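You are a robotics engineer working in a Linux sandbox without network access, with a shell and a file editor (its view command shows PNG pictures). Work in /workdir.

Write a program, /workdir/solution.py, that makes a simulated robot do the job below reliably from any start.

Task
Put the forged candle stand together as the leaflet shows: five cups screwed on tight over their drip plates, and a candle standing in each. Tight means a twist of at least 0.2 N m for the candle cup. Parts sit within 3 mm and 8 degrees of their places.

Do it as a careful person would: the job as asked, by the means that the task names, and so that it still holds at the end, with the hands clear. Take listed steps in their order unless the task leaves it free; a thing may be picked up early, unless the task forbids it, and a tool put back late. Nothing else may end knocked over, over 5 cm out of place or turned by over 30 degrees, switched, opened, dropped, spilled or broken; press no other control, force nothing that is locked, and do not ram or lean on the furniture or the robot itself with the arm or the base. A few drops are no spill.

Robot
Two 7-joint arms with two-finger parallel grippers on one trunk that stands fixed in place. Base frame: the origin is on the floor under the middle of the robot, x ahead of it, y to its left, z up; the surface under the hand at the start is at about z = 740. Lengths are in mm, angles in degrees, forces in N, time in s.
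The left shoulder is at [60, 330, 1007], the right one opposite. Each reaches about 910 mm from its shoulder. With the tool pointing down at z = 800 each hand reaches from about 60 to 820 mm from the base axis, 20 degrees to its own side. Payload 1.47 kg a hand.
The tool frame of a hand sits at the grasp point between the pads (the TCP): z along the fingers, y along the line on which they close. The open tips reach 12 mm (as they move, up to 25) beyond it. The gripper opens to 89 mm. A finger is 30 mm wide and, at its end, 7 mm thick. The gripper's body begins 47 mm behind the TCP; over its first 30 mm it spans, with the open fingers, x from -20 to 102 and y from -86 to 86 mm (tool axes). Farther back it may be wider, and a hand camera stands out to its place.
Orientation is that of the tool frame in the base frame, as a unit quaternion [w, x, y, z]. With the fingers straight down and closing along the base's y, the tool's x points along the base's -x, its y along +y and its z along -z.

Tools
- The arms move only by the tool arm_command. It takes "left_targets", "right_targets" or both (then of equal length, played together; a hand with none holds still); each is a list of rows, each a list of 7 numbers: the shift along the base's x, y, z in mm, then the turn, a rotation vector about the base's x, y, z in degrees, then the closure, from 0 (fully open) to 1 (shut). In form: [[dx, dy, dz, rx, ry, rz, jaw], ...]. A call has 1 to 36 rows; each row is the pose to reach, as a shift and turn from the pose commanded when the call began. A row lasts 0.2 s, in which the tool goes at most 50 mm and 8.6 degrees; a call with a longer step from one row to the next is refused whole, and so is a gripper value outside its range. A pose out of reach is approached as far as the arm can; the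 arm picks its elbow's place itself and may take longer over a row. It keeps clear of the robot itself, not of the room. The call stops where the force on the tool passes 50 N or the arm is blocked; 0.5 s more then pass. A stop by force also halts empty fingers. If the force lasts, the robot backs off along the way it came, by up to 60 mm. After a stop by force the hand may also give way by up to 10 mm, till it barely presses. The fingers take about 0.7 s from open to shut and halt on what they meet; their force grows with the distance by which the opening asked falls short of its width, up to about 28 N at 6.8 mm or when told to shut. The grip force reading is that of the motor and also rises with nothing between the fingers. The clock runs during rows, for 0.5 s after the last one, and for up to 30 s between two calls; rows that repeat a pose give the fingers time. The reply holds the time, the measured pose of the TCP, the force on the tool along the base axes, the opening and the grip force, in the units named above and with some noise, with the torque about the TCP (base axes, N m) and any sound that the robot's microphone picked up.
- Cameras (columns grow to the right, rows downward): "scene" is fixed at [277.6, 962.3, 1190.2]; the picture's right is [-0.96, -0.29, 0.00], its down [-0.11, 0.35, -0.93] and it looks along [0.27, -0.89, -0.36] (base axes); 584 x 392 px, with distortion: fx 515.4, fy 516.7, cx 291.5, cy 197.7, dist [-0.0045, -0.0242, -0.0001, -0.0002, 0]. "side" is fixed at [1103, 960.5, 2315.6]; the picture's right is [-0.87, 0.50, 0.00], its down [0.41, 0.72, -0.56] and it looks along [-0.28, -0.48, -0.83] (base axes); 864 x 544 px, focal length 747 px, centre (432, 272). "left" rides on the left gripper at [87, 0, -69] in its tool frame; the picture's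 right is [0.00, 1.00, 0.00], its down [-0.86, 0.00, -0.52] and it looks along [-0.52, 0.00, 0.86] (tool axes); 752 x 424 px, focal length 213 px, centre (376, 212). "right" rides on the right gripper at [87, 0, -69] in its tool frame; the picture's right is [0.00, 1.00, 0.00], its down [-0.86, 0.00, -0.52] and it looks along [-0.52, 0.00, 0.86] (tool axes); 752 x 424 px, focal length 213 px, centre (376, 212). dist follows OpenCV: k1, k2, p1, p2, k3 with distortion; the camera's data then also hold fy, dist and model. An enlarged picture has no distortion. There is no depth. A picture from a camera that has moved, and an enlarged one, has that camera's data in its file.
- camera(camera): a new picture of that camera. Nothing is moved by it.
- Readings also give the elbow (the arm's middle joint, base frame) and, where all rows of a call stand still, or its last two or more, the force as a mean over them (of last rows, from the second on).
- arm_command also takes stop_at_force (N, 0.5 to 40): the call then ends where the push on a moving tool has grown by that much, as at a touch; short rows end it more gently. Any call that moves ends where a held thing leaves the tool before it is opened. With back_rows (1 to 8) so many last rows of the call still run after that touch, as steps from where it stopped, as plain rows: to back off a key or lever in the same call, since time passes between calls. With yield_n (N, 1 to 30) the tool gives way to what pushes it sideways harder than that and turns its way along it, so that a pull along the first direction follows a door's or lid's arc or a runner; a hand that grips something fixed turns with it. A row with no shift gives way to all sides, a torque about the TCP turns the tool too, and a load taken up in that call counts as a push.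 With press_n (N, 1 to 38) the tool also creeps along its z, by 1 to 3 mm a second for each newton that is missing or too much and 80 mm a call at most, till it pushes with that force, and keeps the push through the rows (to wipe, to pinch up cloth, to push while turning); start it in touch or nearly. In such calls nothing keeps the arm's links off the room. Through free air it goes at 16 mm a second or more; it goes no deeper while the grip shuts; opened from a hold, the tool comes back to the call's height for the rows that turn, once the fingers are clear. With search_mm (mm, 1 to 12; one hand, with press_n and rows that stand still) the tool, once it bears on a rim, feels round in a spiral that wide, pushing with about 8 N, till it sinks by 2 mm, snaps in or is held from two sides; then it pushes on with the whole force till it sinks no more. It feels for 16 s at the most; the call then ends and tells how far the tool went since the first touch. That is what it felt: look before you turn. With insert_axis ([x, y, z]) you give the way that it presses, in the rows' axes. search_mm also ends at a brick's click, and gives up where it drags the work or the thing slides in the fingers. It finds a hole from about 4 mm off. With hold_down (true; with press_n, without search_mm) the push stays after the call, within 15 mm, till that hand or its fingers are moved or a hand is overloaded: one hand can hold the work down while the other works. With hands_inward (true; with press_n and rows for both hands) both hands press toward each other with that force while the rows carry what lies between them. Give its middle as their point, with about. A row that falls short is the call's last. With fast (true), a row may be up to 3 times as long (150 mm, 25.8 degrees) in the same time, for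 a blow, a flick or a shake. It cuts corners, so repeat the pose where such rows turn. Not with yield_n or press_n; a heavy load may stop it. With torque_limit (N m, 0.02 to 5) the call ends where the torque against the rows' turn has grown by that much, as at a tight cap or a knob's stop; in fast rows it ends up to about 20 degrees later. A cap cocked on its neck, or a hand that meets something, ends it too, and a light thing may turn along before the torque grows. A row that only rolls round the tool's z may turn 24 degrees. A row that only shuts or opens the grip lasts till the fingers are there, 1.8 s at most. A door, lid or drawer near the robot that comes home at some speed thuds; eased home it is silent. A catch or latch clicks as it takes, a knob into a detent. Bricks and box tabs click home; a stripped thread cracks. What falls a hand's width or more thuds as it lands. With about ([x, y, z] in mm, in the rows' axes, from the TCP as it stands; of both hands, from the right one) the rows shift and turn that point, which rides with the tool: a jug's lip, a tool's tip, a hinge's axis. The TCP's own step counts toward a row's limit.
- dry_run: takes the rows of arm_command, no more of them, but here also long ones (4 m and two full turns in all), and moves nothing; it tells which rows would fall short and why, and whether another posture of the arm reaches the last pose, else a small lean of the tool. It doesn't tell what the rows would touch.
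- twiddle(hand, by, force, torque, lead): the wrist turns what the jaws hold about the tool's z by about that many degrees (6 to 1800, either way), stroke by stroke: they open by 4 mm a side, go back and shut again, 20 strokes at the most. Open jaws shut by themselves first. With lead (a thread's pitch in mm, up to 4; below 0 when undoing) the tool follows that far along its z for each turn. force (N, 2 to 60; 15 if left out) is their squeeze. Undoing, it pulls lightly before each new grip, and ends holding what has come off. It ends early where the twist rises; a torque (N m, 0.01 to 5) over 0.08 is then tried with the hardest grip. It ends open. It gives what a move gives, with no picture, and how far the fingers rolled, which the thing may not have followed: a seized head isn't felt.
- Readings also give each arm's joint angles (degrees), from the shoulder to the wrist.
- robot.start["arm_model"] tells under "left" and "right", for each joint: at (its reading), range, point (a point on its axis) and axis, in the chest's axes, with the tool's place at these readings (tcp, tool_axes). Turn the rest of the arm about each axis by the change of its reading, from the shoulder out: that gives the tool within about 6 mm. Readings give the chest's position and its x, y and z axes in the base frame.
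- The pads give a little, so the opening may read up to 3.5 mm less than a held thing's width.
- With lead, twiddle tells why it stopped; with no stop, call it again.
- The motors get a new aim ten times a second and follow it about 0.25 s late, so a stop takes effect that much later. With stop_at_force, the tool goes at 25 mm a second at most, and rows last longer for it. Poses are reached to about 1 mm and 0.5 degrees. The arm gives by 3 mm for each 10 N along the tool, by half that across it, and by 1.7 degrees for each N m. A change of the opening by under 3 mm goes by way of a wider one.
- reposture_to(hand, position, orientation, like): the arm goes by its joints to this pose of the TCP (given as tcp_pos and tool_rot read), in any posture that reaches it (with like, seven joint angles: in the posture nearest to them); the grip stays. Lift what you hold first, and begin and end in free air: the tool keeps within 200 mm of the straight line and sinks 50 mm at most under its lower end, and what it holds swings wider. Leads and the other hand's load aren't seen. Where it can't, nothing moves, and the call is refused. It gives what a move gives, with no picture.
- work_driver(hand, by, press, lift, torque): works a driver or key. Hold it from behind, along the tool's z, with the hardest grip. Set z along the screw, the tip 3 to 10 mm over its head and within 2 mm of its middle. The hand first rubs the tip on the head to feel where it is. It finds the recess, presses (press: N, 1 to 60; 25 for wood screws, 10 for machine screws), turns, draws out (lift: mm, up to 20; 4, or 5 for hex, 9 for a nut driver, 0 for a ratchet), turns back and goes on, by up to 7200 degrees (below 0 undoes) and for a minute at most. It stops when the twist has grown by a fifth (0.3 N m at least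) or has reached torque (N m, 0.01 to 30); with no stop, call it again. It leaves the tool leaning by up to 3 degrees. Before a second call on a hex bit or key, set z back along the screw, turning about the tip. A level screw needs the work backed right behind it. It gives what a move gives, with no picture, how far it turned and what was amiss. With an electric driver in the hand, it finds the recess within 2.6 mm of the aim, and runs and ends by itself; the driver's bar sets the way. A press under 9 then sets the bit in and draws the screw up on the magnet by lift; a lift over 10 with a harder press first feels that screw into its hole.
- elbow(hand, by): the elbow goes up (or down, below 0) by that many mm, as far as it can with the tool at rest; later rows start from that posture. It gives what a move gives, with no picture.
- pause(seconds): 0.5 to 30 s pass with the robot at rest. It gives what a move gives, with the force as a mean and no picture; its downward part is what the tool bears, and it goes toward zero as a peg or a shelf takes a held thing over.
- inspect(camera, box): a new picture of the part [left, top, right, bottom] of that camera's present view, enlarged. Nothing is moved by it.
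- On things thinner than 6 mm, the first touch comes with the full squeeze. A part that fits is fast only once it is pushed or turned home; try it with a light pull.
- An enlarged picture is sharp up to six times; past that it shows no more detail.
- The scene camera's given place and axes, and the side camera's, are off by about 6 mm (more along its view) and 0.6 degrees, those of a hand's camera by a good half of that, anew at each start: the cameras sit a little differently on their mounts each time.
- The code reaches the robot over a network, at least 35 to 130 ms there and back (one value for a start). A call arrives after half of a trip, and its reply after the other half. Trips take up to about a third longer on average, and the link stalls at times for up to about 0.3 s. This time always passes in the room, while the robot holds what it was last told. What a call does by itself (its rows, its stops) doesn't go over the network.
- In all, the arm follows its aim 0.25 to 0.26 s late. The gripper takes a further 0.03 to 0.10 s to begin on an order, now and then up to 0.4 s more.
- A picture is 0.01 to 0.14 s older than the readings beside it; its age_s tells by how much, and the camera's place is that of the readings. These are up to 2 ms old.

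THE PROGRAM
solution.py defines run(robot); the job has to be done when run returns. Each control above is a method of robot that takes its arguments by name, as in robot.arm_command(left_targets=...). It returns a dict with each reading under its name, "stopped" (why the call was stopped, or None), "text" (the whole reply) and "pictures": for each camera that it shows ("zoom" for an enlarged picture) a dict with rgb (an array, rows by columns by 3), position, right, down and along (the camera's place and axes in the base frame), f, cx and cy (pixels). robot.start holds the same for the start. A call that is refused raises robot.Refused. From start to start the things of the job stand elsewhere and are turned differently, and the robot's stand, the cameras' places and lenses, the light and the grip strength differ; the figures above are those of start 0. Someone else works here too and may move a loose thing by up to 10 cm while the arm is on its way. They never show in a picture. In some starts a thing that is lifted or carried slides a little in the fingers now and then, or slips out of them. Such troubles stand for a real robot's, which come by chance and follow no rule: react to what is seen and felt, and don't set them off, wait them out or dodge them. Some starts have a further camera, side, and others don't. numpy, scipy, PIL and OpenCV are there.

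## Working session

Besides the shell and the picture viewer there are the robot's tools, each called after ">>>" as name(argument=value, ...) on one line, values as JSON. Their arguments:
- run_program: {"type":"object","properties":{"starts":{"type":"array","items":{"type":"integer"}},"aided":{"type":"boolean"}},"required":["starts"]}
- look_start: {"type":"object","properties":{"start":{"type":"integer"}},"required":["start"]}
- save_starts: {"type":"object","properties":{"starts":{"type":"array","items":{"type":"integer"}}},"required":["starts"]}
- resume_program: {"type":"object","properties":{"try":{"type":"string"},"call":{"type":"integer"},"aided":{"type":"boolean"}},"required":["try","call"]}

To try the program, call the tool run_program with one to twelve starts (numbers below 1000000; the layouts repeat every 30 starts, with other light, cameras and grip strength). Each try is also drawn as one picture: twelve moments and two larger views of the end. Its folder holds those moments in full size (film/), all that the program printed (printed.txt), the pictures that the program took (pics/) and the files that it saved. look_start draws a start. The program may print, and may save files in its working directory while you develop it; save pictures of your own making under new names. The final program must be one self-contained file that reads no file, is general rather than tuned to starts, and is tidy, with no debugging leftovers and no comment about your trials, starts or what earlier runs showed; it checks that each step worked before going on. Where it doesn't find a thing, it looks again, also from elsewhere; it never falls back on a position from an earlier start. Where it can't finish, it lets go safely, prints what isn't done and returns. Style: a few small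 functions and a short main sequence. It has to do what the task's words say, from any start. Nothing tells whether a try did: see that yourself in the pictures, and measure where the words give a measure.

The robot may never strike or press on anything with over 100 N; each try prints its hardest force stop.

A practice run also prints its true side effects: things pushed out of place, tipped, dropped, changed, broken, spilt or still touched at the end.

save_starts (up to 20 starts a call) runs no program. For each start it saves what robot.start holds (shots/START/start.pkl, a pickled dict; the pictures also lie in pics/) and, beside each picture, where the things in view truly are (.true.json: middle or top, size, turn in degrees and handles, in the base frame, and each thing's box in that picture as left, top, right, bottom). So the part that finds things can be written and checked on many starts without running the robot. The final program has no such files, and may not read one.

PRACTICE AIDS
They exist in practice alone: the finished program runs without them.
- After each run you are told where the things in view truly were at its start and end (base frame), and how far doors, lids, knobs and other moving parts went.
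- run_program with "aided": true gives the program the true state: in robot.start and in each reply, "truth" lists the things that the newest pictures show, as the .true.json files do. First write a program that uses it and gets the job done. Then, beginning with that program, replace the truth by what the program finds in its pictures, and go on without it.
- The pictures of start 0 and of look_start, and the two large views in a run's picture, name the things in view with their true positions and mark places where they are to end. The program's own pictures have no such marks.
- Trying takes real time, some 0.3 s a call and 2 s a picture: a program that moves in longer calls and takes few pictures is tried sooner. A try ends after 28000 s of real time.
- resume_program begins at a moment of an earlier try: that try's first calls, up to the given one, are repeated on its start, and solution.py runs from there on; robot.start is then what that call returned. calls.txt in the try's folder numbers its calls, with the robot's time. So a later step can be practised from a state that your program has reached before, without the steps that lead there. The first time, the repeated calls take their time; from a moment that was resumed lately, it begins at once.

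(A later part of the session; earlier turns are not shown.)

```bash
cd /workdir; ls; wc -l src/*.py; cat src/c_find.py
```

```text
__pycache__
dev
pics
runs
shots
solution.py
src
start0
  214 src/a_shapes.py
  124 src/b_vision.py
  209 src/c_find.py
  206 src/d_hand.py
  574 src/e_scene.py
  286 src/f_job.py
 1613 total


# ---------------------------------------------------------------- finding things

# Logarithms of red/green and green/blue, counted from the colour of the table.
PALETTE = {"table": [(0, 0), (.01, -.03)], "iron": [(-.11, -.22), (-.06, -.13)],
           "wax": [(-.08, .03), (-.03, .1), (.03, .2)], "brown": [(.1, .05)],
           "copper": [(.27, .16), (.39, .23)], "brass": [(.08, .4), (.15, .7)]}
COLOURS = [*PALETTE, "white", "dark"]
CELL = np.array([3., 3., 7.])
CORNER = np.array([130., -750., TABLE + 4])
GRID = (340, 530, 14)


def colours(view):
    """For each pixel its place in COLOURS, from 1; 0 where the gripper shows."""
    image = np.log(cv2.GaussianBlur(view.rgb.astype("f4"), (0, 0), .6) + 10)
    spots = np.mgrid[250:850:8, -500:650:8, TABLE:TABLE + 1].reshape(3, -1).T
    u, v = view.pixel(spots).astype(int).T
    inside = (u > 100) & (u < 650) & (v > 0) & (v < 240)
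    red, green, blue = (image - np.median(image[v[inside], u[inside]], 0)).transpose(2, 0, 1)
    found = np.argmin([np.min([np.hypot(1.7 * (red - green - a), green - blue - b) for a, b in shades], 0)
                       for shades in PALETTE.values()], 0)
    found[(found == 1) & (green > .15)] = COLOURS.index("white")
    found[(found == 0) & (green < -.5)] = COLOURS.index("dark")
    rows, columns = np.mgrid[4:len(found):8, 4:found.shape[1]:8]
    rays = np.c_[(np.c_[columns.ravel(), rows.ravel()] - view.middle) / view.f, np.ones(rows.size)] @ view.axes.T
    free = cv2.erode(view.shows(view.eye + 300 * rays).reshape(rows.shape).astype("u1"), np.ones((3, 3)))
    return (found + 1).astype("u1") * cv2.resize(free, found.shape[::-1], interpolation=cv2.INTER_NEAREST)


def calibrate(views):
    """The error of a camera's mount: that for which its views agree on the grain of the table."""
    middle = np.mean([view.eye[1] for view in views])
    spots = np.mgrid[230:900:1.5, middle - 420:middle + 380:1.5, TABLE:TABLE + 1][..., 0].transpose(1, 2, 0)
    greys = [np.log(view.rgb.astype("f4").mean(2) + 4) for view in views]
    bares = [cv2.erode(cv2.medianBlur((colours(view) == 1).astype("u1"), 3), np.ones((9, 9)), borderValue=0)
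             for view in views]
    mount = np.zeros(6)
    for blur in (4, 4, 3, 2, 2, 1.2, 1.2, 1.2, 1.2):
        terms, used = [], []
        for view, grey, bare in zip(views, greys, bares):
            uv, ray = view.pixel(spots), spots[::3, ::3] - view.eye
            bare = cv2.remap(bare, uv, None, cv2.INTER_NEAREST).astype("f4")
            grey = cv2.remap(grey, uv, None, cv2.INTER_LINEAR) * bare
            grain = np.subtract(*(cv2.GaussianBlur(grey, (0, 0), s) / (cv2.GaussianBlur(bare, (0, 0), s) + 1e-4)
                                  for s in (blur, 2.5 * blur)))
            gx, gy = (g[::3, ::3] for g in np.gradient(grain, 1.5))
            slope = np.dstack([gx, gy, -(gx * ray[..., 0] + gy * ray[..., 1]) / ray[..., 2]])
            terms.append(np.dstack([grain[::3, ::3], slope @ view.axes, np.radians(np.cross(ray, slope)) @ view.axes]))
            used.append((bare[::3, ::3] > 0) & (np.linalg.norm(ray, axis=2) < 520))
        terms, used = np.array(terms), np.array(used)
        terms = (terms - (terms * used[..., None]).sum(0) / (used.sum(0)[..., None] + 1e-6))[used & (used.sum(0) > 1)]
        error, slope = terms[:, 0], terms[:, 1:]
        weighted = slope.T / (1 + (error / 3 / np.median(abs(error))) ** 2)
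        mount += 1.5 * np.linalg.solve(weighted @ slope, weighted @ error)
        for view in views:
            view.correct(mount)
    return mount


def vote(views):
    """For each colour, the share of the views that see it through each cell of a grid over the table."""
    votes = np.zeros((len(COLOURS), GRID[2], *GRID[:2]), "f4")
    spots = np.indices(GRID[:2]).transpose(1, 2, 0) * CELL[:2] + CORNER[:2]
    for view in views:
        found = colours(view)
        weight = np.clip(2.2 - np.linalg.norm(spots - view.eye[:2], axis=2) / 280, 0, 1).astype("f4")
        lens = np.c_[np.eye(3, 2) * view.f, np.r_[view.middle, 1]] @ view.axes.T
        for level in range(GRID[2]):
            warp = lens @ np.c_[(0, CELL[1], 0), (CELL[0], 0, 0), CORNER + level * CELL * UP - view.eye]
            seen = cv2.warpPerspective(found, warp, GRID[1::-1], flags=cv2.INTER_NEAREST | cv2.WARP_INVERSE_MAP)
            for index in range(len(COLOURS)):
                votes[index, level] += (seen == index + 1) * weight
    votes /= np.maximum(votes.sum(0), 1.2)
    return dict(zip(COLOURS, votes.transpose(0, 2, 3, 1)))


def regions(share, least):
    """The cells of each region of at least that many cells in which the share is high."""
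    labels, _ = ndimage.label(ndimage.binary_opening(ndimage.uniform_filter(share, 3) > .55, iterations=3))
    return [np.argwhere(labels == label) for label in np.flatnonzero(np.bincount(labels.ravel())[1:] > least) + 1]


def rectangles(share, least):
    """The pose, half length and half width of the rectangle round each large region."""
    for cells in regions(share, least):
        middle, sides, turn = cv2.minAreaRect((cells * CELL[:2] + CORNER[:2]).astype("f4"))
        yield shift(*middle, TABLE) @ spin(z=turn + 90 * (sides[0] < sides[1])), max(sides) / 2 - 3, min(sides) / 2 - 3


def box(x, y, height):
    points = np.mgrid[-x:x:40j, -y:y:40j, height:0:-20].reshape(3, -1).T
    return points[(points[:, 2] == height) | (abs(points[:, :2]) > (x - 1, y - 1)).any(1)]


def fixtures(views, votes):
    """Points on the candle rack, on the plates' board with its pegs, and round the leaflet."""
    points = [NOTHING, *(apply(pose, box(x, y, 260)) for pose, x, y in rectangles(votes["white"][..., 0], 2500))]
    for pose, x, y in rectangles(votes["brown"][..., 1] + votes["copper"][..., 1] + votes["wax"][..., 1] / 2, 700):
        edges, body = (RACK, box(140, 25, 24)) if y < 57 else (BOARD, np.r_[box(115, 65, 8), thinned(PEGS[:, :3], 3)])
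        near = nearest_views(views, pose[:3, 3])
        fits = [fit(edges, pose @ spin(z=turn), near, (25, 25, 0, 0, 0, 10), blurs=(6, 3, 0)) for turn in (0, 180)]
        LOG.append(f"fixture {[(round(float(s), 2), p[:2, 3].round(), round(heading(p[:, 0]))) for p, s in fits]} {x:.0f} {y:.0f}")
        points.append(apply(max(fits, key=itemgetter(1))[0], body))
    return np.vstack(points)


def table_top(votes):
    """Which cells are over the table and off the leaflet."""
    top, wood = np.zeros(GRID[:2], "u1"), max(regions(votes["table"][..., 0], 0), key=len)
    cv2.fillConvexPoly(top, cv2.convexHull(wood[:, ::-1].astype("i4")), 1)
    top = cv2.erode(top, np.ones((11, 11)), borderValue=0)
    for pose, x, y in rectangles(votes["white"][..., 0], 2500):
        leaflet = (apply(pose, box(x + 9, y + 9, 1)) - CORNER) / CELL
        cv2.fillConvexPoly(top, cv2.convexHull(leaflet[:, 1::-1].astype("i4")), 0)
    return top > 0


def turned_over(name, turn):
    """The pose of such a thing on the table over the origin, turned so far about its x axis."""
    pose = spin(x=turn) @ shift(z=-KINDS[name].height / 2)
    return shift(z=TABLE - apply(pose, KINDS[name].edges[:, :3])[:, 2].min()) @ pose


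def resting(name):
    """The ways in which such a thing rests over the origin: first as it is laid out, then as it may fall."""
    turns = {"plate": (0, 180), "cup": (0, 90, 180)}.get(name, (0, 90))
    laid_out = shift(z=TABLE + {"plate": 16, "candle": 5}.get(name, 0))
    return [laid_out, *(shift(z=5) @ turned_over(name, turn) for turn in turns)]


def guesses(name, rest, votes, count):
    """The poses at which the shape best fills cells of its colour and has other cells round it."""
    own = {"steel": ("iron", "white", "dark"), "iron": ("iron", "dark")}.get(KINDS[name].colour, [KINDS[name].colour])
    evidence = np.ascontiguousarray(.2 * (sum(votes.values()) - votes["table"]) + .8 * sum(votes[c] for c in own))
    body = thinned(apply(rest, KINDS[name].edges[:, :3]), 4)
    body = body[body[:, 2] < TABLE + 95]
    halo = np.vstack([body + apply(spin(z=turn), (11, 0, 0)) for turn in range(0, 360, 45)])
    halo = halo[cKDTree(body[:, :2]).query(halo[:, :2])[0] > 8]
    if name == "spindle" and rest[2, 2] > .9:       # its sides mirror the table
        body, halo = (points[points[:, 2] > body[:, 2].max() - 8] for points in (body, halo))
    elif name == "spindle":
        body = apply(rest, KINDS[name].edges[:, :3] * (.5, .5, 1))
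    cells = np.argwhere(evidence[..., :8].max(2) > .5)
    yaws = np.arange(0, 360, 8) if name in SEATS or abs(rest[2, 2]) < .9 else [0]

    def share(points, yaw):
        points = apply(spin(z=yaw), points[np.random.default_rng(0).integers(len(points), size=120)])
        x, y, z = np.round((points - CORNER * UP) / CELL).astype(int).T
        index = (cells @ (GRID[1], 1))[:, None] * GRID[2] + (x * GRID[1] + y) * GRID[2] + z.clip(0)
        return evidence.take(index, mode="clip").mean(1)
    scores = np.array([share(body, yaw) - .6 * share(halo, yaw) for yaw in yaws])
    best, found = scores.max(0), []
    while len(found) < count and best.max(initial=0) > .1:
        index = best.argmax()
        turned = spin(z=yaws[scores[:, index].argmax()]) @ rest
        found.append((best[index], shift(*cells[index] * CELL[:2] + CORNER[:2]) @ turned))
        best[np.linalg.norm(cells - cells[index], axis=1) < 7] = 0
    return found


def nearest_views(views, point, count=5):
    return sorted((view for view in views if view.shows(point[None])[0]),
                  key=lambda view: np.linalg.norm(view.eye - point))[:count]


def erase(votes, points, colours):
    """Takes what lies under or over the points out of the votes for these colours."""
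    covered = np.zeros(GRID[:2], bool)
    covered[tuple(np.round((points - CORNER) / CELL).astype(int)[:, :2].clip(0, np.array(GRID[:2]) - 1).T)] = True
    covered = ndimage.binary_dilation(ndimage.binary_fill_holes(ndimage.binary_dilation(covered, iterations=2)))
    for colour in colours:
        votes[colour][covered] = 0


def settle(thing, views):
    """The pose near a guess that fits the views, and its score. The guess at a lying thing may point the wrong way."""
    edges, pose = thing.exposed(), thing.pose
    middle = apply(pose, (0, 0, thing.kind.height / 2))
    views = nearest_views(views, apply(pose, edges[:, :3].mean(0)))
    if not thing.fallen:
        return fit(edges, pose, views, (7, 7, 0, 0, 0, 10 * (thing.name in SEATS)), blurs=(2, 0), size=50)
    turns = {"cup": range(0, 360, 30), "candle": (0, 180), **dict.fromkeys(REVERSIBLE, range(0, 180, 30))}
    starts = [nudged(pose, np.array([0, 0, 0, 0, 0, turn]), middle)
              for turn in (turns.get(thing.name, [0]) if abs(pose[2, 2]) < .9 else [0])]
    return max((fit(edges, start, views, (9, 9, 9, 22, 22, 22 * (thing.name in SEATS)), axes=start[:3, :3],
                    blurs=(3, 1.5, 0), size=50, trust=.04) for start in starts), key=itemgetter(1))


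def search(views, votes, wanted, known, upset):
    """The wanted things, by name and number, as far as the views show them beside the known ones."""
    found = []
    for least in (.9, .6):
        rated = []
        for name, number in wanted.items():
            missing = number - sum(thing.name == name for thing in found)
            for way, rest in enumerate(resting(name)[:None if upset else 1] * (missing > 0)):
                for fill, pose in guesses(name, rest, votes, missing + 6):
                    pose, score = settle(Thing(name, pose, way > 0), views)
                    rated.append((score + fill / 2 - .05 * (way > 0), Thing(name, pose, way > 0)))
        for score, thing in sorted(rated, key=first, reverse=True):
            others = cKDTree(np.vstack([NOTHING, *(other.points() for other in known + found)]))
            if (score > least and sum(other.name == thing.name for other in found) < wanted[thing.name]
                    and np.mean(others.query(thing.points())[0] < 4) < .15):
                found.append(thing)
                thing.score = score; LOG.append(None)
                erase(votes, thing.points(), COLOURS)
    return found
```

```bash
cd /workdir; cat src/f_job.py
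```

```text
# ---------------------------------------------------------------- the job

TORQUES = .4, .4, .4, .3, .3                # N m, call by call, less if the fingers slide; tight is 0.2 or more
ON_SEAT = {"plate": 0, "cup": 1.5, "candle": 14}


def seats(stand):
    """The five seats in the stand's axes, the highest first."""
    found = [shift(z=190)]
    for name, (span, rise) in reversed(SEATS.items()):
        arm = (stand.places(name) or [spin(z=90 * (name == "short arm"))])[0]
        found += [shift(*apply(arm, (x, 0, 0))[:2], STACK[name] + rise) for x in (span, -span)]
    return found


def to_do(stand):
    """The parts that the stand still lacks, with their places, in the leaflet's order."""
    steps = [(name, shift(z=height) @ spin(z=90 * (name == "short arm"))) for name, height in STACK.items()]
    steps += [(name, shift(z=height) @ seat) for name, height in ON_SEAT.items()
              for seat in seats(stand)[::-1 if name == "candle" else 1]]
    return [step for step in steps if not stand.has(*step)]


def entry_height(name):
    """How far over its place a part first meets the post, stud or cup that guides it."""
    return KINDS["foot"].height - STACK[name] if name in STACK else {"plate": 10, "cup": 8.5, "candle": 21.5}[name]


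def level(hand, height):
    """The z of the TCP at which the held part has its lower end so high over the table."""
    half = hand.held.kind.height / 2
    return hand.pose[2, 3] + TABLE + height + half - apply(hand.held.pose, half * UP)[2]


def draw_off(hand):
    """Draws the held part up off the post, and lets go if it sticks."""
    if not (hand.ease(level(hand, 190), .7) and hand.ease(level(hand, 220), 3)):
        let_go(hand)
        raise Trouble("a part sticks on the post")


def thread(scene, hand):
    """Eases the held part down the post, as far as the hand can follow it; tells whether it got there."""
    top = apply(np.linalg.inv(hand.pose), scene.stand.pose[:3, 3] + scene.stand.kind.height * UP)
    end = max(hand.pose[2, 3] + (top[2] + 42) / hand.pose[2, 2], level(hand, STACK[hand.held.name] - 1))
    for _ in range(3):                      # slowly over the taper, so that the post has time to centre the part
        start = hand.pose; LOG.append(None)
        done = hand.ease(min(level(hand, 165), hand.pose[2, 3]), .7) and hand.ease(end, 3)
        LOG.append(f"thread {hand.held.name}: {done} base {hand.pose[2, 3] - level(hand, 0):.1f} end {end - level(hand, 0):.1f} aside {step_between(start, hand.pose)[:3] * (1, 1, 0) @ start[:3, :3]} F {hand.force}")
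        if done:
            return True
        hand.ease(hand.pose[2, 3] + 6, .7)
    return False


def unstick(scene, name, place):
    """Looks for such a part high on the post, where it may have cocked; rights it and takes it off."""
    part = Thing(name, scene.stand.pose @ shift(z=170 - STACK[name]) @ place, True)
    upright, view = part.pose, watch(scene, part.points().mean(0), 40, 170).look(part.points())
    part.pose, score = fit(part.edges, upright, [view], (5, 5, 22, 20, 20, 30 * (name in SEATS)), blurs=(5, 3, 1, 0))
    if score < .45:
        raise Trouble(f"no {name} in sight")
    righted = Thing(name, shift(z=(part.pose - upright)[2, 3]) @ upright)
    tools = [tool for tilt in (0, 25) for tool in grasps(righted, tilt)         # a round one: pads across its tilt
             if name in SEATS or abs(tool[:2, 1] @ unit(part.pose[:2, 2])) > .95]
    _, hand, hold = min(ranked(scene, righted, tools, scene.fixed), key=first)
    scene.loose.append(part)
    take(scene, hand, part, hold)
    scene.loose.remove(part)
    hand.move(shift(z=(part.pose - upright)[2, 3]) @ upright @ np.linalg.inv(hand.hold), touch=20)
    draw_off(hand)
    return hand, place


def fetch(scene, name, place):
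    """Picks up such a part in a way that suits its place; first brings it within reach if need be."""
    goal = scene.stand.pose @ place
    lowest = shift(z=max(entry_height(name) - KINDS[name].grip - 52, 0)) @ goal
    for _ in range(5):
        things = sorted((thing for thing in scene.loose if thing.name == name),
                        key=lambda thing: np.linalg.norm(thing.pose[:2, 3] - goal[:2, 3]))
        if not things and name in STACK:
            return unstick(scene, name, place)
        if not things:
            raise Trouble(f"no {name} in sight")
        for thing in things:
            rise = goal[2, 3] + entry_height(name) + 25 - lowest[2, 3]
            plan = lean(thing.pose) < 20 and plan_carry(scene, thing, lowest, rise, (0,) if name == "cup" else TILTS)
            if plan:
                pick_up(scene, thing, plan)
                return plan.hand, place @ np.linalg.inv(lowest) @ plan.goal
        if any(park(scene, thing) for thing in things) or any(make_room(scene, thing) for thing in things):
            continue
        if name not in SEATS or not bring_arm_in(scene, things[0]):
            shove(scene, things[0])
            break
    raise Trouble(f"no hand can take the {name}")


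def line_up(scene, hand, place):
    """Holds the part over its place and looks at both. Returns the place as seen."""
    thing, stand = hand.held, scene.stand
    entry, seen = entry_height(thing.name), stand.pose
    depth = {"plate": 15, "cup": 4.5, "candle": 3}.get(thing.name, 40)
    offset = stand.edges[:, :3] - apply(place, (0, 0, thing.kind.height * (place[2, 2] < 0))) - entry * UP
    guide = stand.edges[(np.linalg.norm(offset[:, :2], axis=1) < 28) & (offset[:, 2] > -depth)]
    for _ in range(3):
        goal = seen @ place
        tool = shift(z=entry) @ goal @ np.linalg.inv(hand.hold)
        hover = backed(tool, max(28, .8 * thing.kind.width) + 2 * max(145 - lean(tool), 0))     # to see past the part
        if np.linalg.norm(hover[:3, 3] - hand.pose[:3, 3]) > 70:
            scene.travel(hand, hover)
        else:
            hand.move(hover)
        held = thing.points()
        view = hand.look(np.r_[held[np.linalg.norm(held - hand.pose[:3, 3], axis=1) < 75], apply(seen, guide[:, :3])])
        change = check_hold(hand, view)
        if change > 15:
            raise Trouble(f"the {thing.name} has moved in the fingers")
        seen, score = fit(stand.edges if thing.name in STACK else guide, seen, [view], (10, 10, 0, 0, 0, 0),
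                          thing.points(), blurs=(3, 1, .4, 0), trust=.05)
        if thing.name == "cup":             # the plate may lie a little off the stud's middle
            seen, _ = fit(stud(shift(z=-ON_SEAT["cup"]) @ place), seen, [view], (1.8, 1.8, 0, 0, 0, 0),
                          blurs=(.4, 0), trust=.05)
        if score < .35:
            raise Trouble("the stand is not where it was")
        if max(change, np.linalg.norm((seen @ place - goal)[:3, 3])) < 4:
            break
    return seen @ place


def lower(scene, hand, place):
    """Lowers the held part over its guide."""
    name = hand.held.name
    entry = entry_height(name)
    for offset in (0, 0, 0, .7, -.7, 0, 1.2, -1.2, 0):      # the camera is least sure along its own direction
        tool = line_up(scene, hand, place) @ np.linalg.inv(hand.hold) @ shift(offset)
        for height in (entry + 12, entry + 3):
            hand.move(shift(z=height) @ tool)
        if name in STACK:
            if thread(scene, hand):
                return
            draw_off(hand)
            continue
        hand.move(shift(z=-2) @ tool, touch=5)
        LOG.append(f"lower {name}: entry {entry} end -2.0 left {hand.pose[2, 3] - tool[2, 3]:.1f} miss {step_between(tool, hand.pose)} F {hand.force}")
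        if hand.pose[2, 3] - tool[2, 3] < {"plate": 2, "cup": 5.5, "candle": 8}[name]:
            return
        hand.move(shift(z=entry + 20) @ tool, pace=15)
    raise Trouble(f"the {name} does not go on")


def screw(hand):
    """Turns the cup between the fingers until it is tight, and lets go."""
    cup, hand.held = hand.held, None
    if lean(hand.pose) < 178.5:
        hand.grip(cup.kind.width + 12)
        hand.move(aim((*cup.pose[:2, 3], hand.pose[2, 3]), heading(hand.pose[:, 1]) + 90))
    for torque in TORQUES:
        text = hand.call("twiddle", hand=hand.side, by=1440, lead=1, torque=torque)["text"]
        LOG.append("twiddle " + text.split("]]")[-1].replace("\n", " | ") + f" z {hand.pose[2, 3]:.1f}")
        hand.jaw = float(1 - hand.width / 89)
        if "torque asked for" in text or "no room" in text:
            break
    let_go(hand, 40)
    hand.roll_back()
    if "torque asked for" not in text:
        raise Trouble("the cup does not get tight")


def confirm(scene, name, place):
    """Looks, from a second side if need be, whether such a part sits on the place, and records that."""
    stand, edges = scene.stand, Thing(name, place).exposed()
    others = [part for part in stand.parts if part[1] is not place]
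    stand.load(others)
    goal, blockers = stand.pose @ place, stand.points()
    stand.load([*others, (name, place)])
    points, tilt = apply(goal, edges[:, :3]), 10 * (name == "plate") + 4 * (name in SEATS or name == "candle")
    spread = 5, 5, 12, tilt, tilt, 6 * (name in SEATS)
    for away in (0, 100):
        hand = watch(scene, points.mean(0), 40, 170, away)
        if hand.width < 30:
            hand.grip(50)
        pose, score = fit(edges, goal, [hand.look(points)], spread, blockers, blurs=(3, 1, 0), trust=.05)
        off = step_between(goal, pose)
        LOG.append(f"confirm {name}: score {score:.2f} off {off}")
        if score > .45 and off[2] < (6 if name in ("cup", "candle") else 3) and lean(pose) < 6:
            stand.load([*others, (name, place @ spin(z=off[5]) if name in SEATS else place)])
            return True
    stand.load(others)
    return False


def mount(scene, name, place):
    """Puts one part on its place and checks that it sits there."""
    hand, held_place = fetch(scene, name, place)
    scene.pending = name, place
    lower(scene, hand, held_place)
    if name == "cup":
        screw(hand)
    else:
        let_go(hand, 40)
    if not confirm(scene, name, place):
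        raise Trouble(f"the {name} does not sit on its place")
    scene.pending = None


def review(scene):
    """Checks the stand: the part last handled may have gone on after all, and a plate or candle may have come off."""
    stand = scene.stand
    if scene.pending and confirm(scene, *scene.pending) and scene.pending[0] == "cup":
        cup = Thing("cup", stand.pose @ scene.pending[1])
        _, hand, hold = min(ranked(scene, cup, grasps(cup, 0), scene.fixed), key=first)
        take(scene, hand, cup, hold)
        screw(hand)
    scene.pending = None
    for name, place in stand.parts:
        if name == "candle" or name == "plate" and not stand.has("cup", place):
            confirm(scene, name, place)


def survey(scene):
    """Finds the stand and all that is not yet on it; looks again from elsewhere if something is missing."""
    views, seen = [], False
    for offset in (0, 40):
        views += [view for hand in scene.hands for view in scene.look_round(hand, offset)]
        votes = scene.map_table(views)
        seen = scene.find_stand(views, votes)
        if seen:
            if not scene.stand.places("long arm"):
                look_down_post(scene)
            review(scene)
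            wanted = Counter(name for name, _ in to_do(scene.stand))
            scene.loose = search(views, votes, wanted, [scene.stand], scene.upset or offset > 0)
            if len(scene.loose) == sum(wanted.values()):
                break
    if not seen:
        raise Trouble("the foot is not in sight")


def assemble(scene):
    """Puts on all that the stand lacks, then checks it."""
    if not scene.stand.parts:
        bring_foot_in(scene)
    while to_do(scene.stand):
        mount(scene, *to_do(scene.stand)[0])
    review(scene)
    if to_do(scene.stand):
        raise Trouble("a candle has come off")


def withdraw(scene):
    """Ends with both hands empty and clear. What has no better place is set on whatever is under it."""
    for _ in range(3):
        try:
            return free_hands(scene)
        except Exception as trouble:
            print("Trouble:", trouble)
        for hand in scene.hands:
            with suppress(Trouble):
                if hand.held:
                    hand.move(shift(z=TABLE - 8 - hand.held.points()[:, 2].min()) @ hand.pose, touch=3)
                    let_go(hand)


def run(robot):
    scene, most, setbacks = Scene(robot), 0, 0
    while setbacks < 10:
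        try:
            free_hands(scene)
            survey(scene)
            assemble(scene)
            break
        except Exception as trouble:        # whatever went wrong, go on from a fresh look at the table
            print("Trouble:", trouble)
            LOG.append(f"TROUBLE {trouble}" if isinstance(trouble, Trouble) else "CRASH " + _tb.format_exc()[-400:].replace("\n", " | "))
            scene.upset = True
            for hand in scene.hands:
                hand.mishaps += [hand.pose, hand.goal]
            done = len(scene.stand.parts) if scene.stand else 0
            most, setbacks = max(most, done), 0 if done > most else setbacks + 1
    withdraw(scene)
    lacking = [name for name, _ in to_do(scene.stand)] if scene.stand else ["everything"]
    print("Not done: " + ", ".join(lacking) if lacking else "The candle stand is together.")
```

```bash
cd /workdir; cat src/e_scene.py | head -330
```

```text
# ---------------------------------------------------------------- the scene

LOOKOUTS = [(360, 480, 120, 10), (720, 480, 60, 10), (540, 600, -60, 40), (720, 300, -60, 25),
            (720, 180, 0, 25), (480, 240, 0, 25), (360, 120, 30, 25), (320, 200, -80, 25)]


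class Scene:
    """The hands, and what they have seen on the table."""

    def __init__(self, robot):
        self.hands = [Hand(robot, side) for side in ("left", "right")]
        self.stand, self.loose, self.fixed, self.spots = None, [], NOTHING, NOTHING
        self.reserved, self.pending, self.upset = NOTHING, None, False

    def points(self, *without):
        things = [thing for thing in (self.stand, *self.loose) if thing and thing not in without]
        return np.vstack([self.fixed, *(thing.points() for thing in things)])

    def retire(self, hand):
        """Takes the hand to rest and its arm into the working posture."""
        try:
            if self.stand and not hand.rests():
                hand.travel(hand.rest, self.points(hand.held))
        except Trouble:                     # go by the joints, high over everything
            hand.move(hand.drawn_in(shift(z=max(1150 - hand.pose[2, 3], 0)) @ hand.pose))
            hand.unwind(shift(z=90) @ hand.rest)
        try:
            hand.unwind(hand.rest)
        except Trouble:                     # once it is out of the way, the arm can also work on as it is
            if not hand.rests():
                raise

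    def travel(self, hand, goal):
        """Takes the hand to the goal, after the other one has gone out of its way."""
        for other in self.hands:
            if not other.held and (other.wound or other is not hand and not other.rests()):
                self.retire(other)
        near_post = self.stand and not self.stand.parts and np.linalg.norm((goal - self.stand.pose)[:2, 3]) < 220
        hand.travel(goal, self.points(hand.held), bool(near_post and goal[2, 3] < TABLE + 235))

    def look_round(self, hand, offset):
        height = max(1020, self.stand.points()[:, 2].max() + 65 if self.stand else 0)
        views = []
        for x, y, yaw, tilt in LOOKOUTS:
            self.travel(hand, hand.drawn_in(aim((x - offset, y * hand.sign, height), (yaw - offset) * hand.sign, tilt)))
            if hand.width > 12:
                hand.grip(9)
            views.append(hand.look())
        if not hand.mount.any():
            hand.mount = calibrate(views)
        return views

    def map_table(self, views):
        """Notes the fixtures and the table's top. Returns the votes over it."""
        votes = vote(views)
        self.fixed, top = fixtures(views, votes), table_top(votes)
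        self.spots = np.argwhere(ndimage.binary_erosion(top, iterations=20)[::8, ::8]) * 8 * CELL[:2] + CORNER[:2]
        for share in votes.values():
            share[top == 0] = 0
        return votes

    def find_stand(self, views, votes):
        stand, fits = self.stand or Thing("foot", shift(z=TABLE)), []
        for _, pose in guesses("foot", shift(z=TABLE), votes, 3):
            pose, near = pose @ spin(z=heading(stand.pose[:, 0])), nearest_views(views, pose[:3, 3] + 100 * UP)
            fits.append(fit_turned(stand.edges, pose, near, 9, (4, 2, 0)) if stand.places("long arm")
                        else fit(stand.edges, pose, near, (9, 9, 0, 0, 0, 0), blurs=(4, 2, 0)))
        pose, score = max(fits, key=itemgetter(1), default=(None, 0))
        LOG.append(f"stand {score:.2f}")
        if score > .3:
            self.stand, stand.pose = stand, pose
            erase(votes, stand.points()[stand.points()[:, 2] < TABLE + 30], ("iron", "dark", "white"))
        return score > .3


# ---------------------------------------------------------------- picking up and putting down

TILTS = (0, 15, 25, 35, 45, 55, 65, -15, -25, -35)
Plan = namedtuple("Plan", "hand hold goal")


def pinch(point, yaw, tilt, width, depth):
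    """The tool pose that has the point well between the pads, and the fingertips depth under it."""
    inset = depth / (np.cos(np.radians(tilt)) + abs(np.sin(np.radians(tilt))))
    return aim(point, yaw, tilt) @ shift(np.sign(tilt) * max(15.5 - inset, 0), 0, inset - fingertip(width))


def grasps(thing, tilt):
    """The tool poses with this tilt for holding the thing."""
    kind, angle, toward = thing.kind, lean(thing.pose), heading(thing.pose[:, 2])
    if thing.name in SEATS and angle > 45:  # on its side: by the ends of its hub, the fingertips just clear of the bar
        corner = apply(thing.pose, (0, 9.5 * np.sign(thing.pose[2, 1]), 7.5))
        return [aim(corner, toward + 180 * (side > 0), tilt) @ shift(8.5 * side, 0, -fingertip(kind.width))
                for side in (1, -1) if side * tilt >= 0]
    if thing.name in SEATS:
        yaws = heading(thing.pose[:, 0]) + np.array([0, 180])
    elif 8 < angle < 172:
        yaws = toward + np.arange(0, 360, 90 if thing.name in ("cup", "collar") else 180)
    else:
        yaws = range(0, 360, 15)
    point = apply(thing.pose, (0, 0, kind.grip if angle < 20 or thing.name in ("plate", *SEATS) else .55 * kind.height))
    floor = max(thing.points()[:, 2].min() * thing.fallen, TABLE)
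    return [pinch(point, yaw, tilt, kind.width, min(kind.depth, max(point[2] - floor - 2.5, 3.5))) for yaw in yaws]


def around(points, pose):
    """The points that an arm working at this pose could meet."""
    return points[(np.linalg.norm(points - pose[:3, 3], axis=1) < 260) | (points[:, 2] > TABLE + 70)]


def effort(hand, tool, width, points, rise):
    """How awkward it is to come to this tool pose and to rise from it; infinite if it cannot be done."""
    if not all(map(hand.reaches, (tool, shift(z=rise) @ tool, hand.drawn_in(backed(tool))))):
        return np.inf
    room = 10
    for distance in (0, 50, 100, 150):
        room = min(room, hand.room(backed(tool, distance), width, points))
        if room < 0:
            return np.inf
    mishaps = sum(np.linalg.norm(step_between(pose, tool) * (1, 1, 1, 3, 3, 3)) < 100 for pose in hand.mishaps)
    return (1.5 * (10 - room) + max(abs(np.linalg.norm(hand.span(tool)) - 430) - 170, 0) / 4
            + abs(hand.twist(tool)[0]) / 15 + 5 * hand.rests() + 15 * mishaps)


def ranked(scene, thing, tools, points):
    """Each hand's two easiest of the tool poses, as effort, hand and the thing's pose in the hand."""
    own = thing.points()[np.linalg.norm(thing.points() - tools[0][:3, 3], axis=1) > 45]
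    points, best = around(np.r_[points, own], tools[0]), []
    for hand in scene.hands:
        rated = [(effort(hand, tool, thing.kind.width + 18, points, 35), hand, np.linalg.inv(tool) @ thing.pose)
                 for tool in tools]
        best += sorted(rated, key=first)[:2]
    return [entry for entry in best if entry[0] < np.inf]


def alike(name, pose):
    """The poses in which such a thing is as good as at this pose."""
    poses = [pose @ spin(z=yaw) for yaw in range(0, 360, 180 if name in SEATS else 15)]
    if name in REVERSIBLE:
        poses += [pose @ shift(z=KINDS[name].height) @ spin(x=180) for pose in poses]
    return poses


def plan_carry(scene, thing, place, rise, tilts=TILTS):
    """The easiest way to take the thing to the place, or None."""
    points, best = scene.points(thing), (np.inf, None)
    there = around(points[np.linalg.norm(points[:, :2] - place[:2, 3], axis=1) > 16], place)
    for tilt in tilts:
        for cost, hand, hold in ranked(scene, thing, grasps(thing, tilt), points) if abs(tilt) < best[0] else ():
            for goal in alike(thing.name, place):
                end = goal @ np.linalg.inv(hold)
                if end[2, 2] < -.4 and abs(tilt) + cost < best[0]:
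                    total = abs(tilt) + cost + effort(hand, end, thing.kind.width + 14, there, rise)
                    best = min(best, (total, Plan(hand, hold, goal)), key=first)
    return best[1]


def sight(scene, hand, thing, spread):
    """Finds the thing again, near where it was, in an enlarged picture."""
    near = thing.exposed()
    near = near[np.linalg.norm(apply(thing.pose, near[:, :3]) - hand.pose[:3, 3], axis=1) < 230]
    view = hand.look(apply(thing.pose, near[:, :3]))
    pose, score = fit(near, thing.pose, [view], spread, scene.points(thing), blurs=(3, 1, 0), trust=.03)
    if score < .4:
        raise Trouble(f"the {thing.name} is not where it was")
    thing.pose = pose


def watch(scene, point, slant, distance, away=0):
    """Takes a camera about so far away, to see the point from that distance and slant. Returns its hand."""
    points, rated = scene.points(), []
    for yaw, tilt, more in np.mgrid[0:360:15, 0:51 - slant:25, 0:101:50].reshape(3, -1).T:
        eye = point + apply(spin(z=yaw) @ spin(y=slant), (distance + more) * UP)
        tool = aim(eye, yaw, tilt) @ shift(*-CAMERA[:3, 3])
        rated += [(tilt + more / 5 + abs(np.linalg.norm(step_between(hand.pose, tool)) - away) / 5
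                   + effort(hand, tool, hand.width, points, 0), hand, tool) for hand in scene.hands]
    cost, hand, tool = min(rated, key=first)
    if cost == np.inf:
        raise Trouble("no hand can look there")
    scene.travel(hand, tool)
    return hand


def look_down_post(scene):
    """Finds how the flat post is turned; only its top shows that well."""
    stand = scene.stand
    points = apply(stand.pose, POST_TOP[:, :3])
    view = watch(scene, points.mean(0), 0, 135).look(points)
    pose, _ = fit(stud(shift(z=191)), stand.pose, [view], (7, 7, 0, 0, 0, 0), blurs=(1.5, .8, 0))
    pose, score = fit_turned(POST_TOP[POST_TOP[:, 2] == 178], pose, [view], .5, (.3, 0))
    if score < .4:
        raise Trouble("the post is not where it was")
    stand.pose = pose


def upturned(thing):
    return thing.name == "plate" and lean(thing.pose) > 150


def close_on(hand, thing, hold, tool):
    """Goes in to the tool pose and closes the fingers on the thing."""
    hand.move(backed(tool, 40))
    if hand.move(tool, touch=8) and np.linalg.norm(step_between(tool, hand.pose)[:3]) > 3:
        raise Trouble(f"the fingers met something on their way to the {thing.name}")
    hand.grip(46 * upturned(thing))         # a hard grip would ride up over the thin rim
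    if hand.width < thing.kind.width / 2:
        raise Trouble(f"the fingers missed the {thing.name}")
    hand.held, hand.hold = thing, spin(y=step_between(hold, np.linalg.inv(hand.pose) @ thing.pose)[4]) @ hold


def take(scene, hand, thing, hold):
    """Looks at the thing from close by and grips it."""
    tool = thing.pose @ np.linalg.inv(hold)
    scene.travel(hand, backed(tool))
    hand.grip(thing.kind.width + 18)
    sink, tilt, turn = (3, 12, 12) if thing.fallen else (0, 3 * (thing.name == "candle"), 8 * (thing.name in SEATS))
    if thing.name == "plate":
        sink, tilt, turn = 0, tilt / 3, 0
    sight(scene, hand, thing, (10, 10, sink, tilt, tilt, turn))
    step = step_between(tool, thing.pose @ np.linalg.inv(hold)) * (1, 1, 1, 0, 0, 1)
    close_on(hand, thing, hold, nudged(tool, step, tool[:3, 3]))


def pick_up(scene, thing, plan):
    hand = plan.hand
    take(scene, hand, thing, plan.hold)
    scene.loose.remove(thing)
    raised = shift(z=35) @ hand.pose
    hand.move(raised if hand.room(raised, hand.width, scene.points()) > -2 else backed(hand.pose, 25), pace=12)


def let_go(hand, distance=50):
    hand.held = None
    hand.grip(min(hand.width + 16, 89))
    hand.move(hand.drawn_in(backed(hand.pose, distance)), pace=20)


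def check_hold(hand, view):
    """Finds how the held thing sits between the fingers, and tells by how much that differs from before."""
    thing, before = hand.held, hand.pose @ hand.hold
    for spread, blurs in (((7, 1, 7, 3, 12, 2), (2, 1, .4, 0)), ((16, 2, 16, 25, 40, 12), (5, 3, 2, 1, 0))):
        pose, score = fit(thing.edges, before, [view], spread, blurs=blurs, axes=hand.pose[:3, :3],
                          trust=.1 / spread[1])
        if score > .45:
            thing.pose, hand.hold = pose, np.linalg.inv(hand.pose) @ pose
            return abs(step_between(before, pose)).max()
    return np.inf


def unrest(name, pose):
    """How far from standing such a thing ends when it is let go in this pose; infinite if that is unsure."""
    angle = min(lean(pose), 180 - lean(pose)) if name in REVERSIBLE else lean(pose)
    if angle < (6 if name == "candle" else 12):
        return 3 * angle
    return 600 if angle > 168 else 300 if abs(angle - 90) < 15 and name != "plate" else np.inf


def free_spots(scene, thing):
    """Spots on the table within easy reach, the roomy and near ones first."""
    spots = scene.spots[scene.spots[:, 0] > 290]
    reach = np.min([np.linalg.norm(spots - hand.shoulder[:2], axis=1) for hand in scene.hands], 0)
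    way = np.linalg.norm(spots - thing.pose[:2, 3], axis=1)
    space = cKDTree(np.r_[scene.points(thing), scene.reserved][:, :2]).query(spots)[0]
    cost = way + 6 * np.maximum(120 - space, 0)
    return spots[[index for index in np.argsort(cost) if 340 < reach[index] < 640 and way[index] > 50]]


def righting(scene, thing, points):
    """How awkward it will be to stand the thing up, for which the fingers must slant toward its base."""
    if abs(lean(thing.pose) - 90) > 15:
        return 0
    return sum(min([100, *(effort(hand, tool, thing.kind.width + 18, points, 35) for tool in grasps(thing, tilt)
                           if tool[:3, 2] @ thing.pose[:3, 2] < -.3 for hand in scene.hands)]) for tilt in (55, -35))


def plan_landing(scene, thing, options):
    """The best way to set the thing on a free spot, with one of the holds (effort, hand, hold), or None."""
    points, spots = scene.points(thing), free_spots(scene, thing)[:100:7]
    taken = cKDTree(np.r_[points, scene.reserved][:, :2])
    ways = [(cost + abs(tilt) / 3 + unrest(thing.name, aim(UP, 0, tilt) @ hold), hand, hold, tilt)
            for cost, hand, hold in options for tilt in TILTS]
    for _, hand, hold, tilt in sorted((way for way in ways if way[0] < np.inf), key=first):
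        rated = [(np.inf, None)]
        for yaw in range(0, 360, 30):
            pose = aim(UP, yaw, tilt) @ hold
            body = apply(pose, thinned(thing.outline, 8))
            for index, spot in enumerate(spots):
                offset = np.r_[spot - body.mean(0)[:2], TABLE - apply(pose, thing.outline)[:, 2].min()]
                goal, space = shift(*offset) @ pose, taken.query((body + offset)[:, :2])[0].min()
                if space > 25 and index < min(rated, key=first)[0]:
                    near = around(points, goal)
                    cost = effort(hand, goal @ np.linalg.inv(hold), thing.kind.width + 16, near, 30)
                    if cost < np.inf:
                        cost += index + max(60 - space, 0) + righting(scene, Thing(thing.name, goal), near)
                        rated.append((cost, goal))
        cost, goal = min(rated, key=first)
        if cost < np.inf:
            return Plan(hand, hold, goal)
    return None


def put_down(scene, hand, goal):
    """Sets the held thing on the table."""
    def tool(height):
        return shift(z=height) @ goal @ np.linalg.inv(hand.hold)
    thing = hand.held
    scene.travel(hand, tool(35))
    check_hold(hand, hand.look(thing.points()))
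    hand.move(tool(35), tool(22))
    hand.move(tool(-8), touch=3)
    let_go(hand)
    turn = 90 * round(lean(goal) / 90) % (180 if thing.name in REVERSIBLE else 360)
    yaw = heading(goal[:, 2]) + 90 if turn == 90 else heading(goal[:, 0])
    middle = apply(goal, (0, 0, thing.kind.height / 2))
    scene.loose.append(Thing(thing.name, shift(*middle[:2]) @ spin(z=yaw) @ turned_over(thing.name, turn), turn > 0))


def set_aside(scene, hand):
    """Finds a place for the held thing and sets it down there."""
    check_hold(hand, hand.look(hand.held.points()))
    plan = plan_landing(scene, hand.held, [(0, hand, hand.hold)])
    if not plan:
        raise Trouble(f"no place to set the {hand.held.name} down")
    put_down(scene, hand, plan.goal)


def holds(scene, thing, points):
    """The ways to take the thing from among the points, if need be off its middle."""
```

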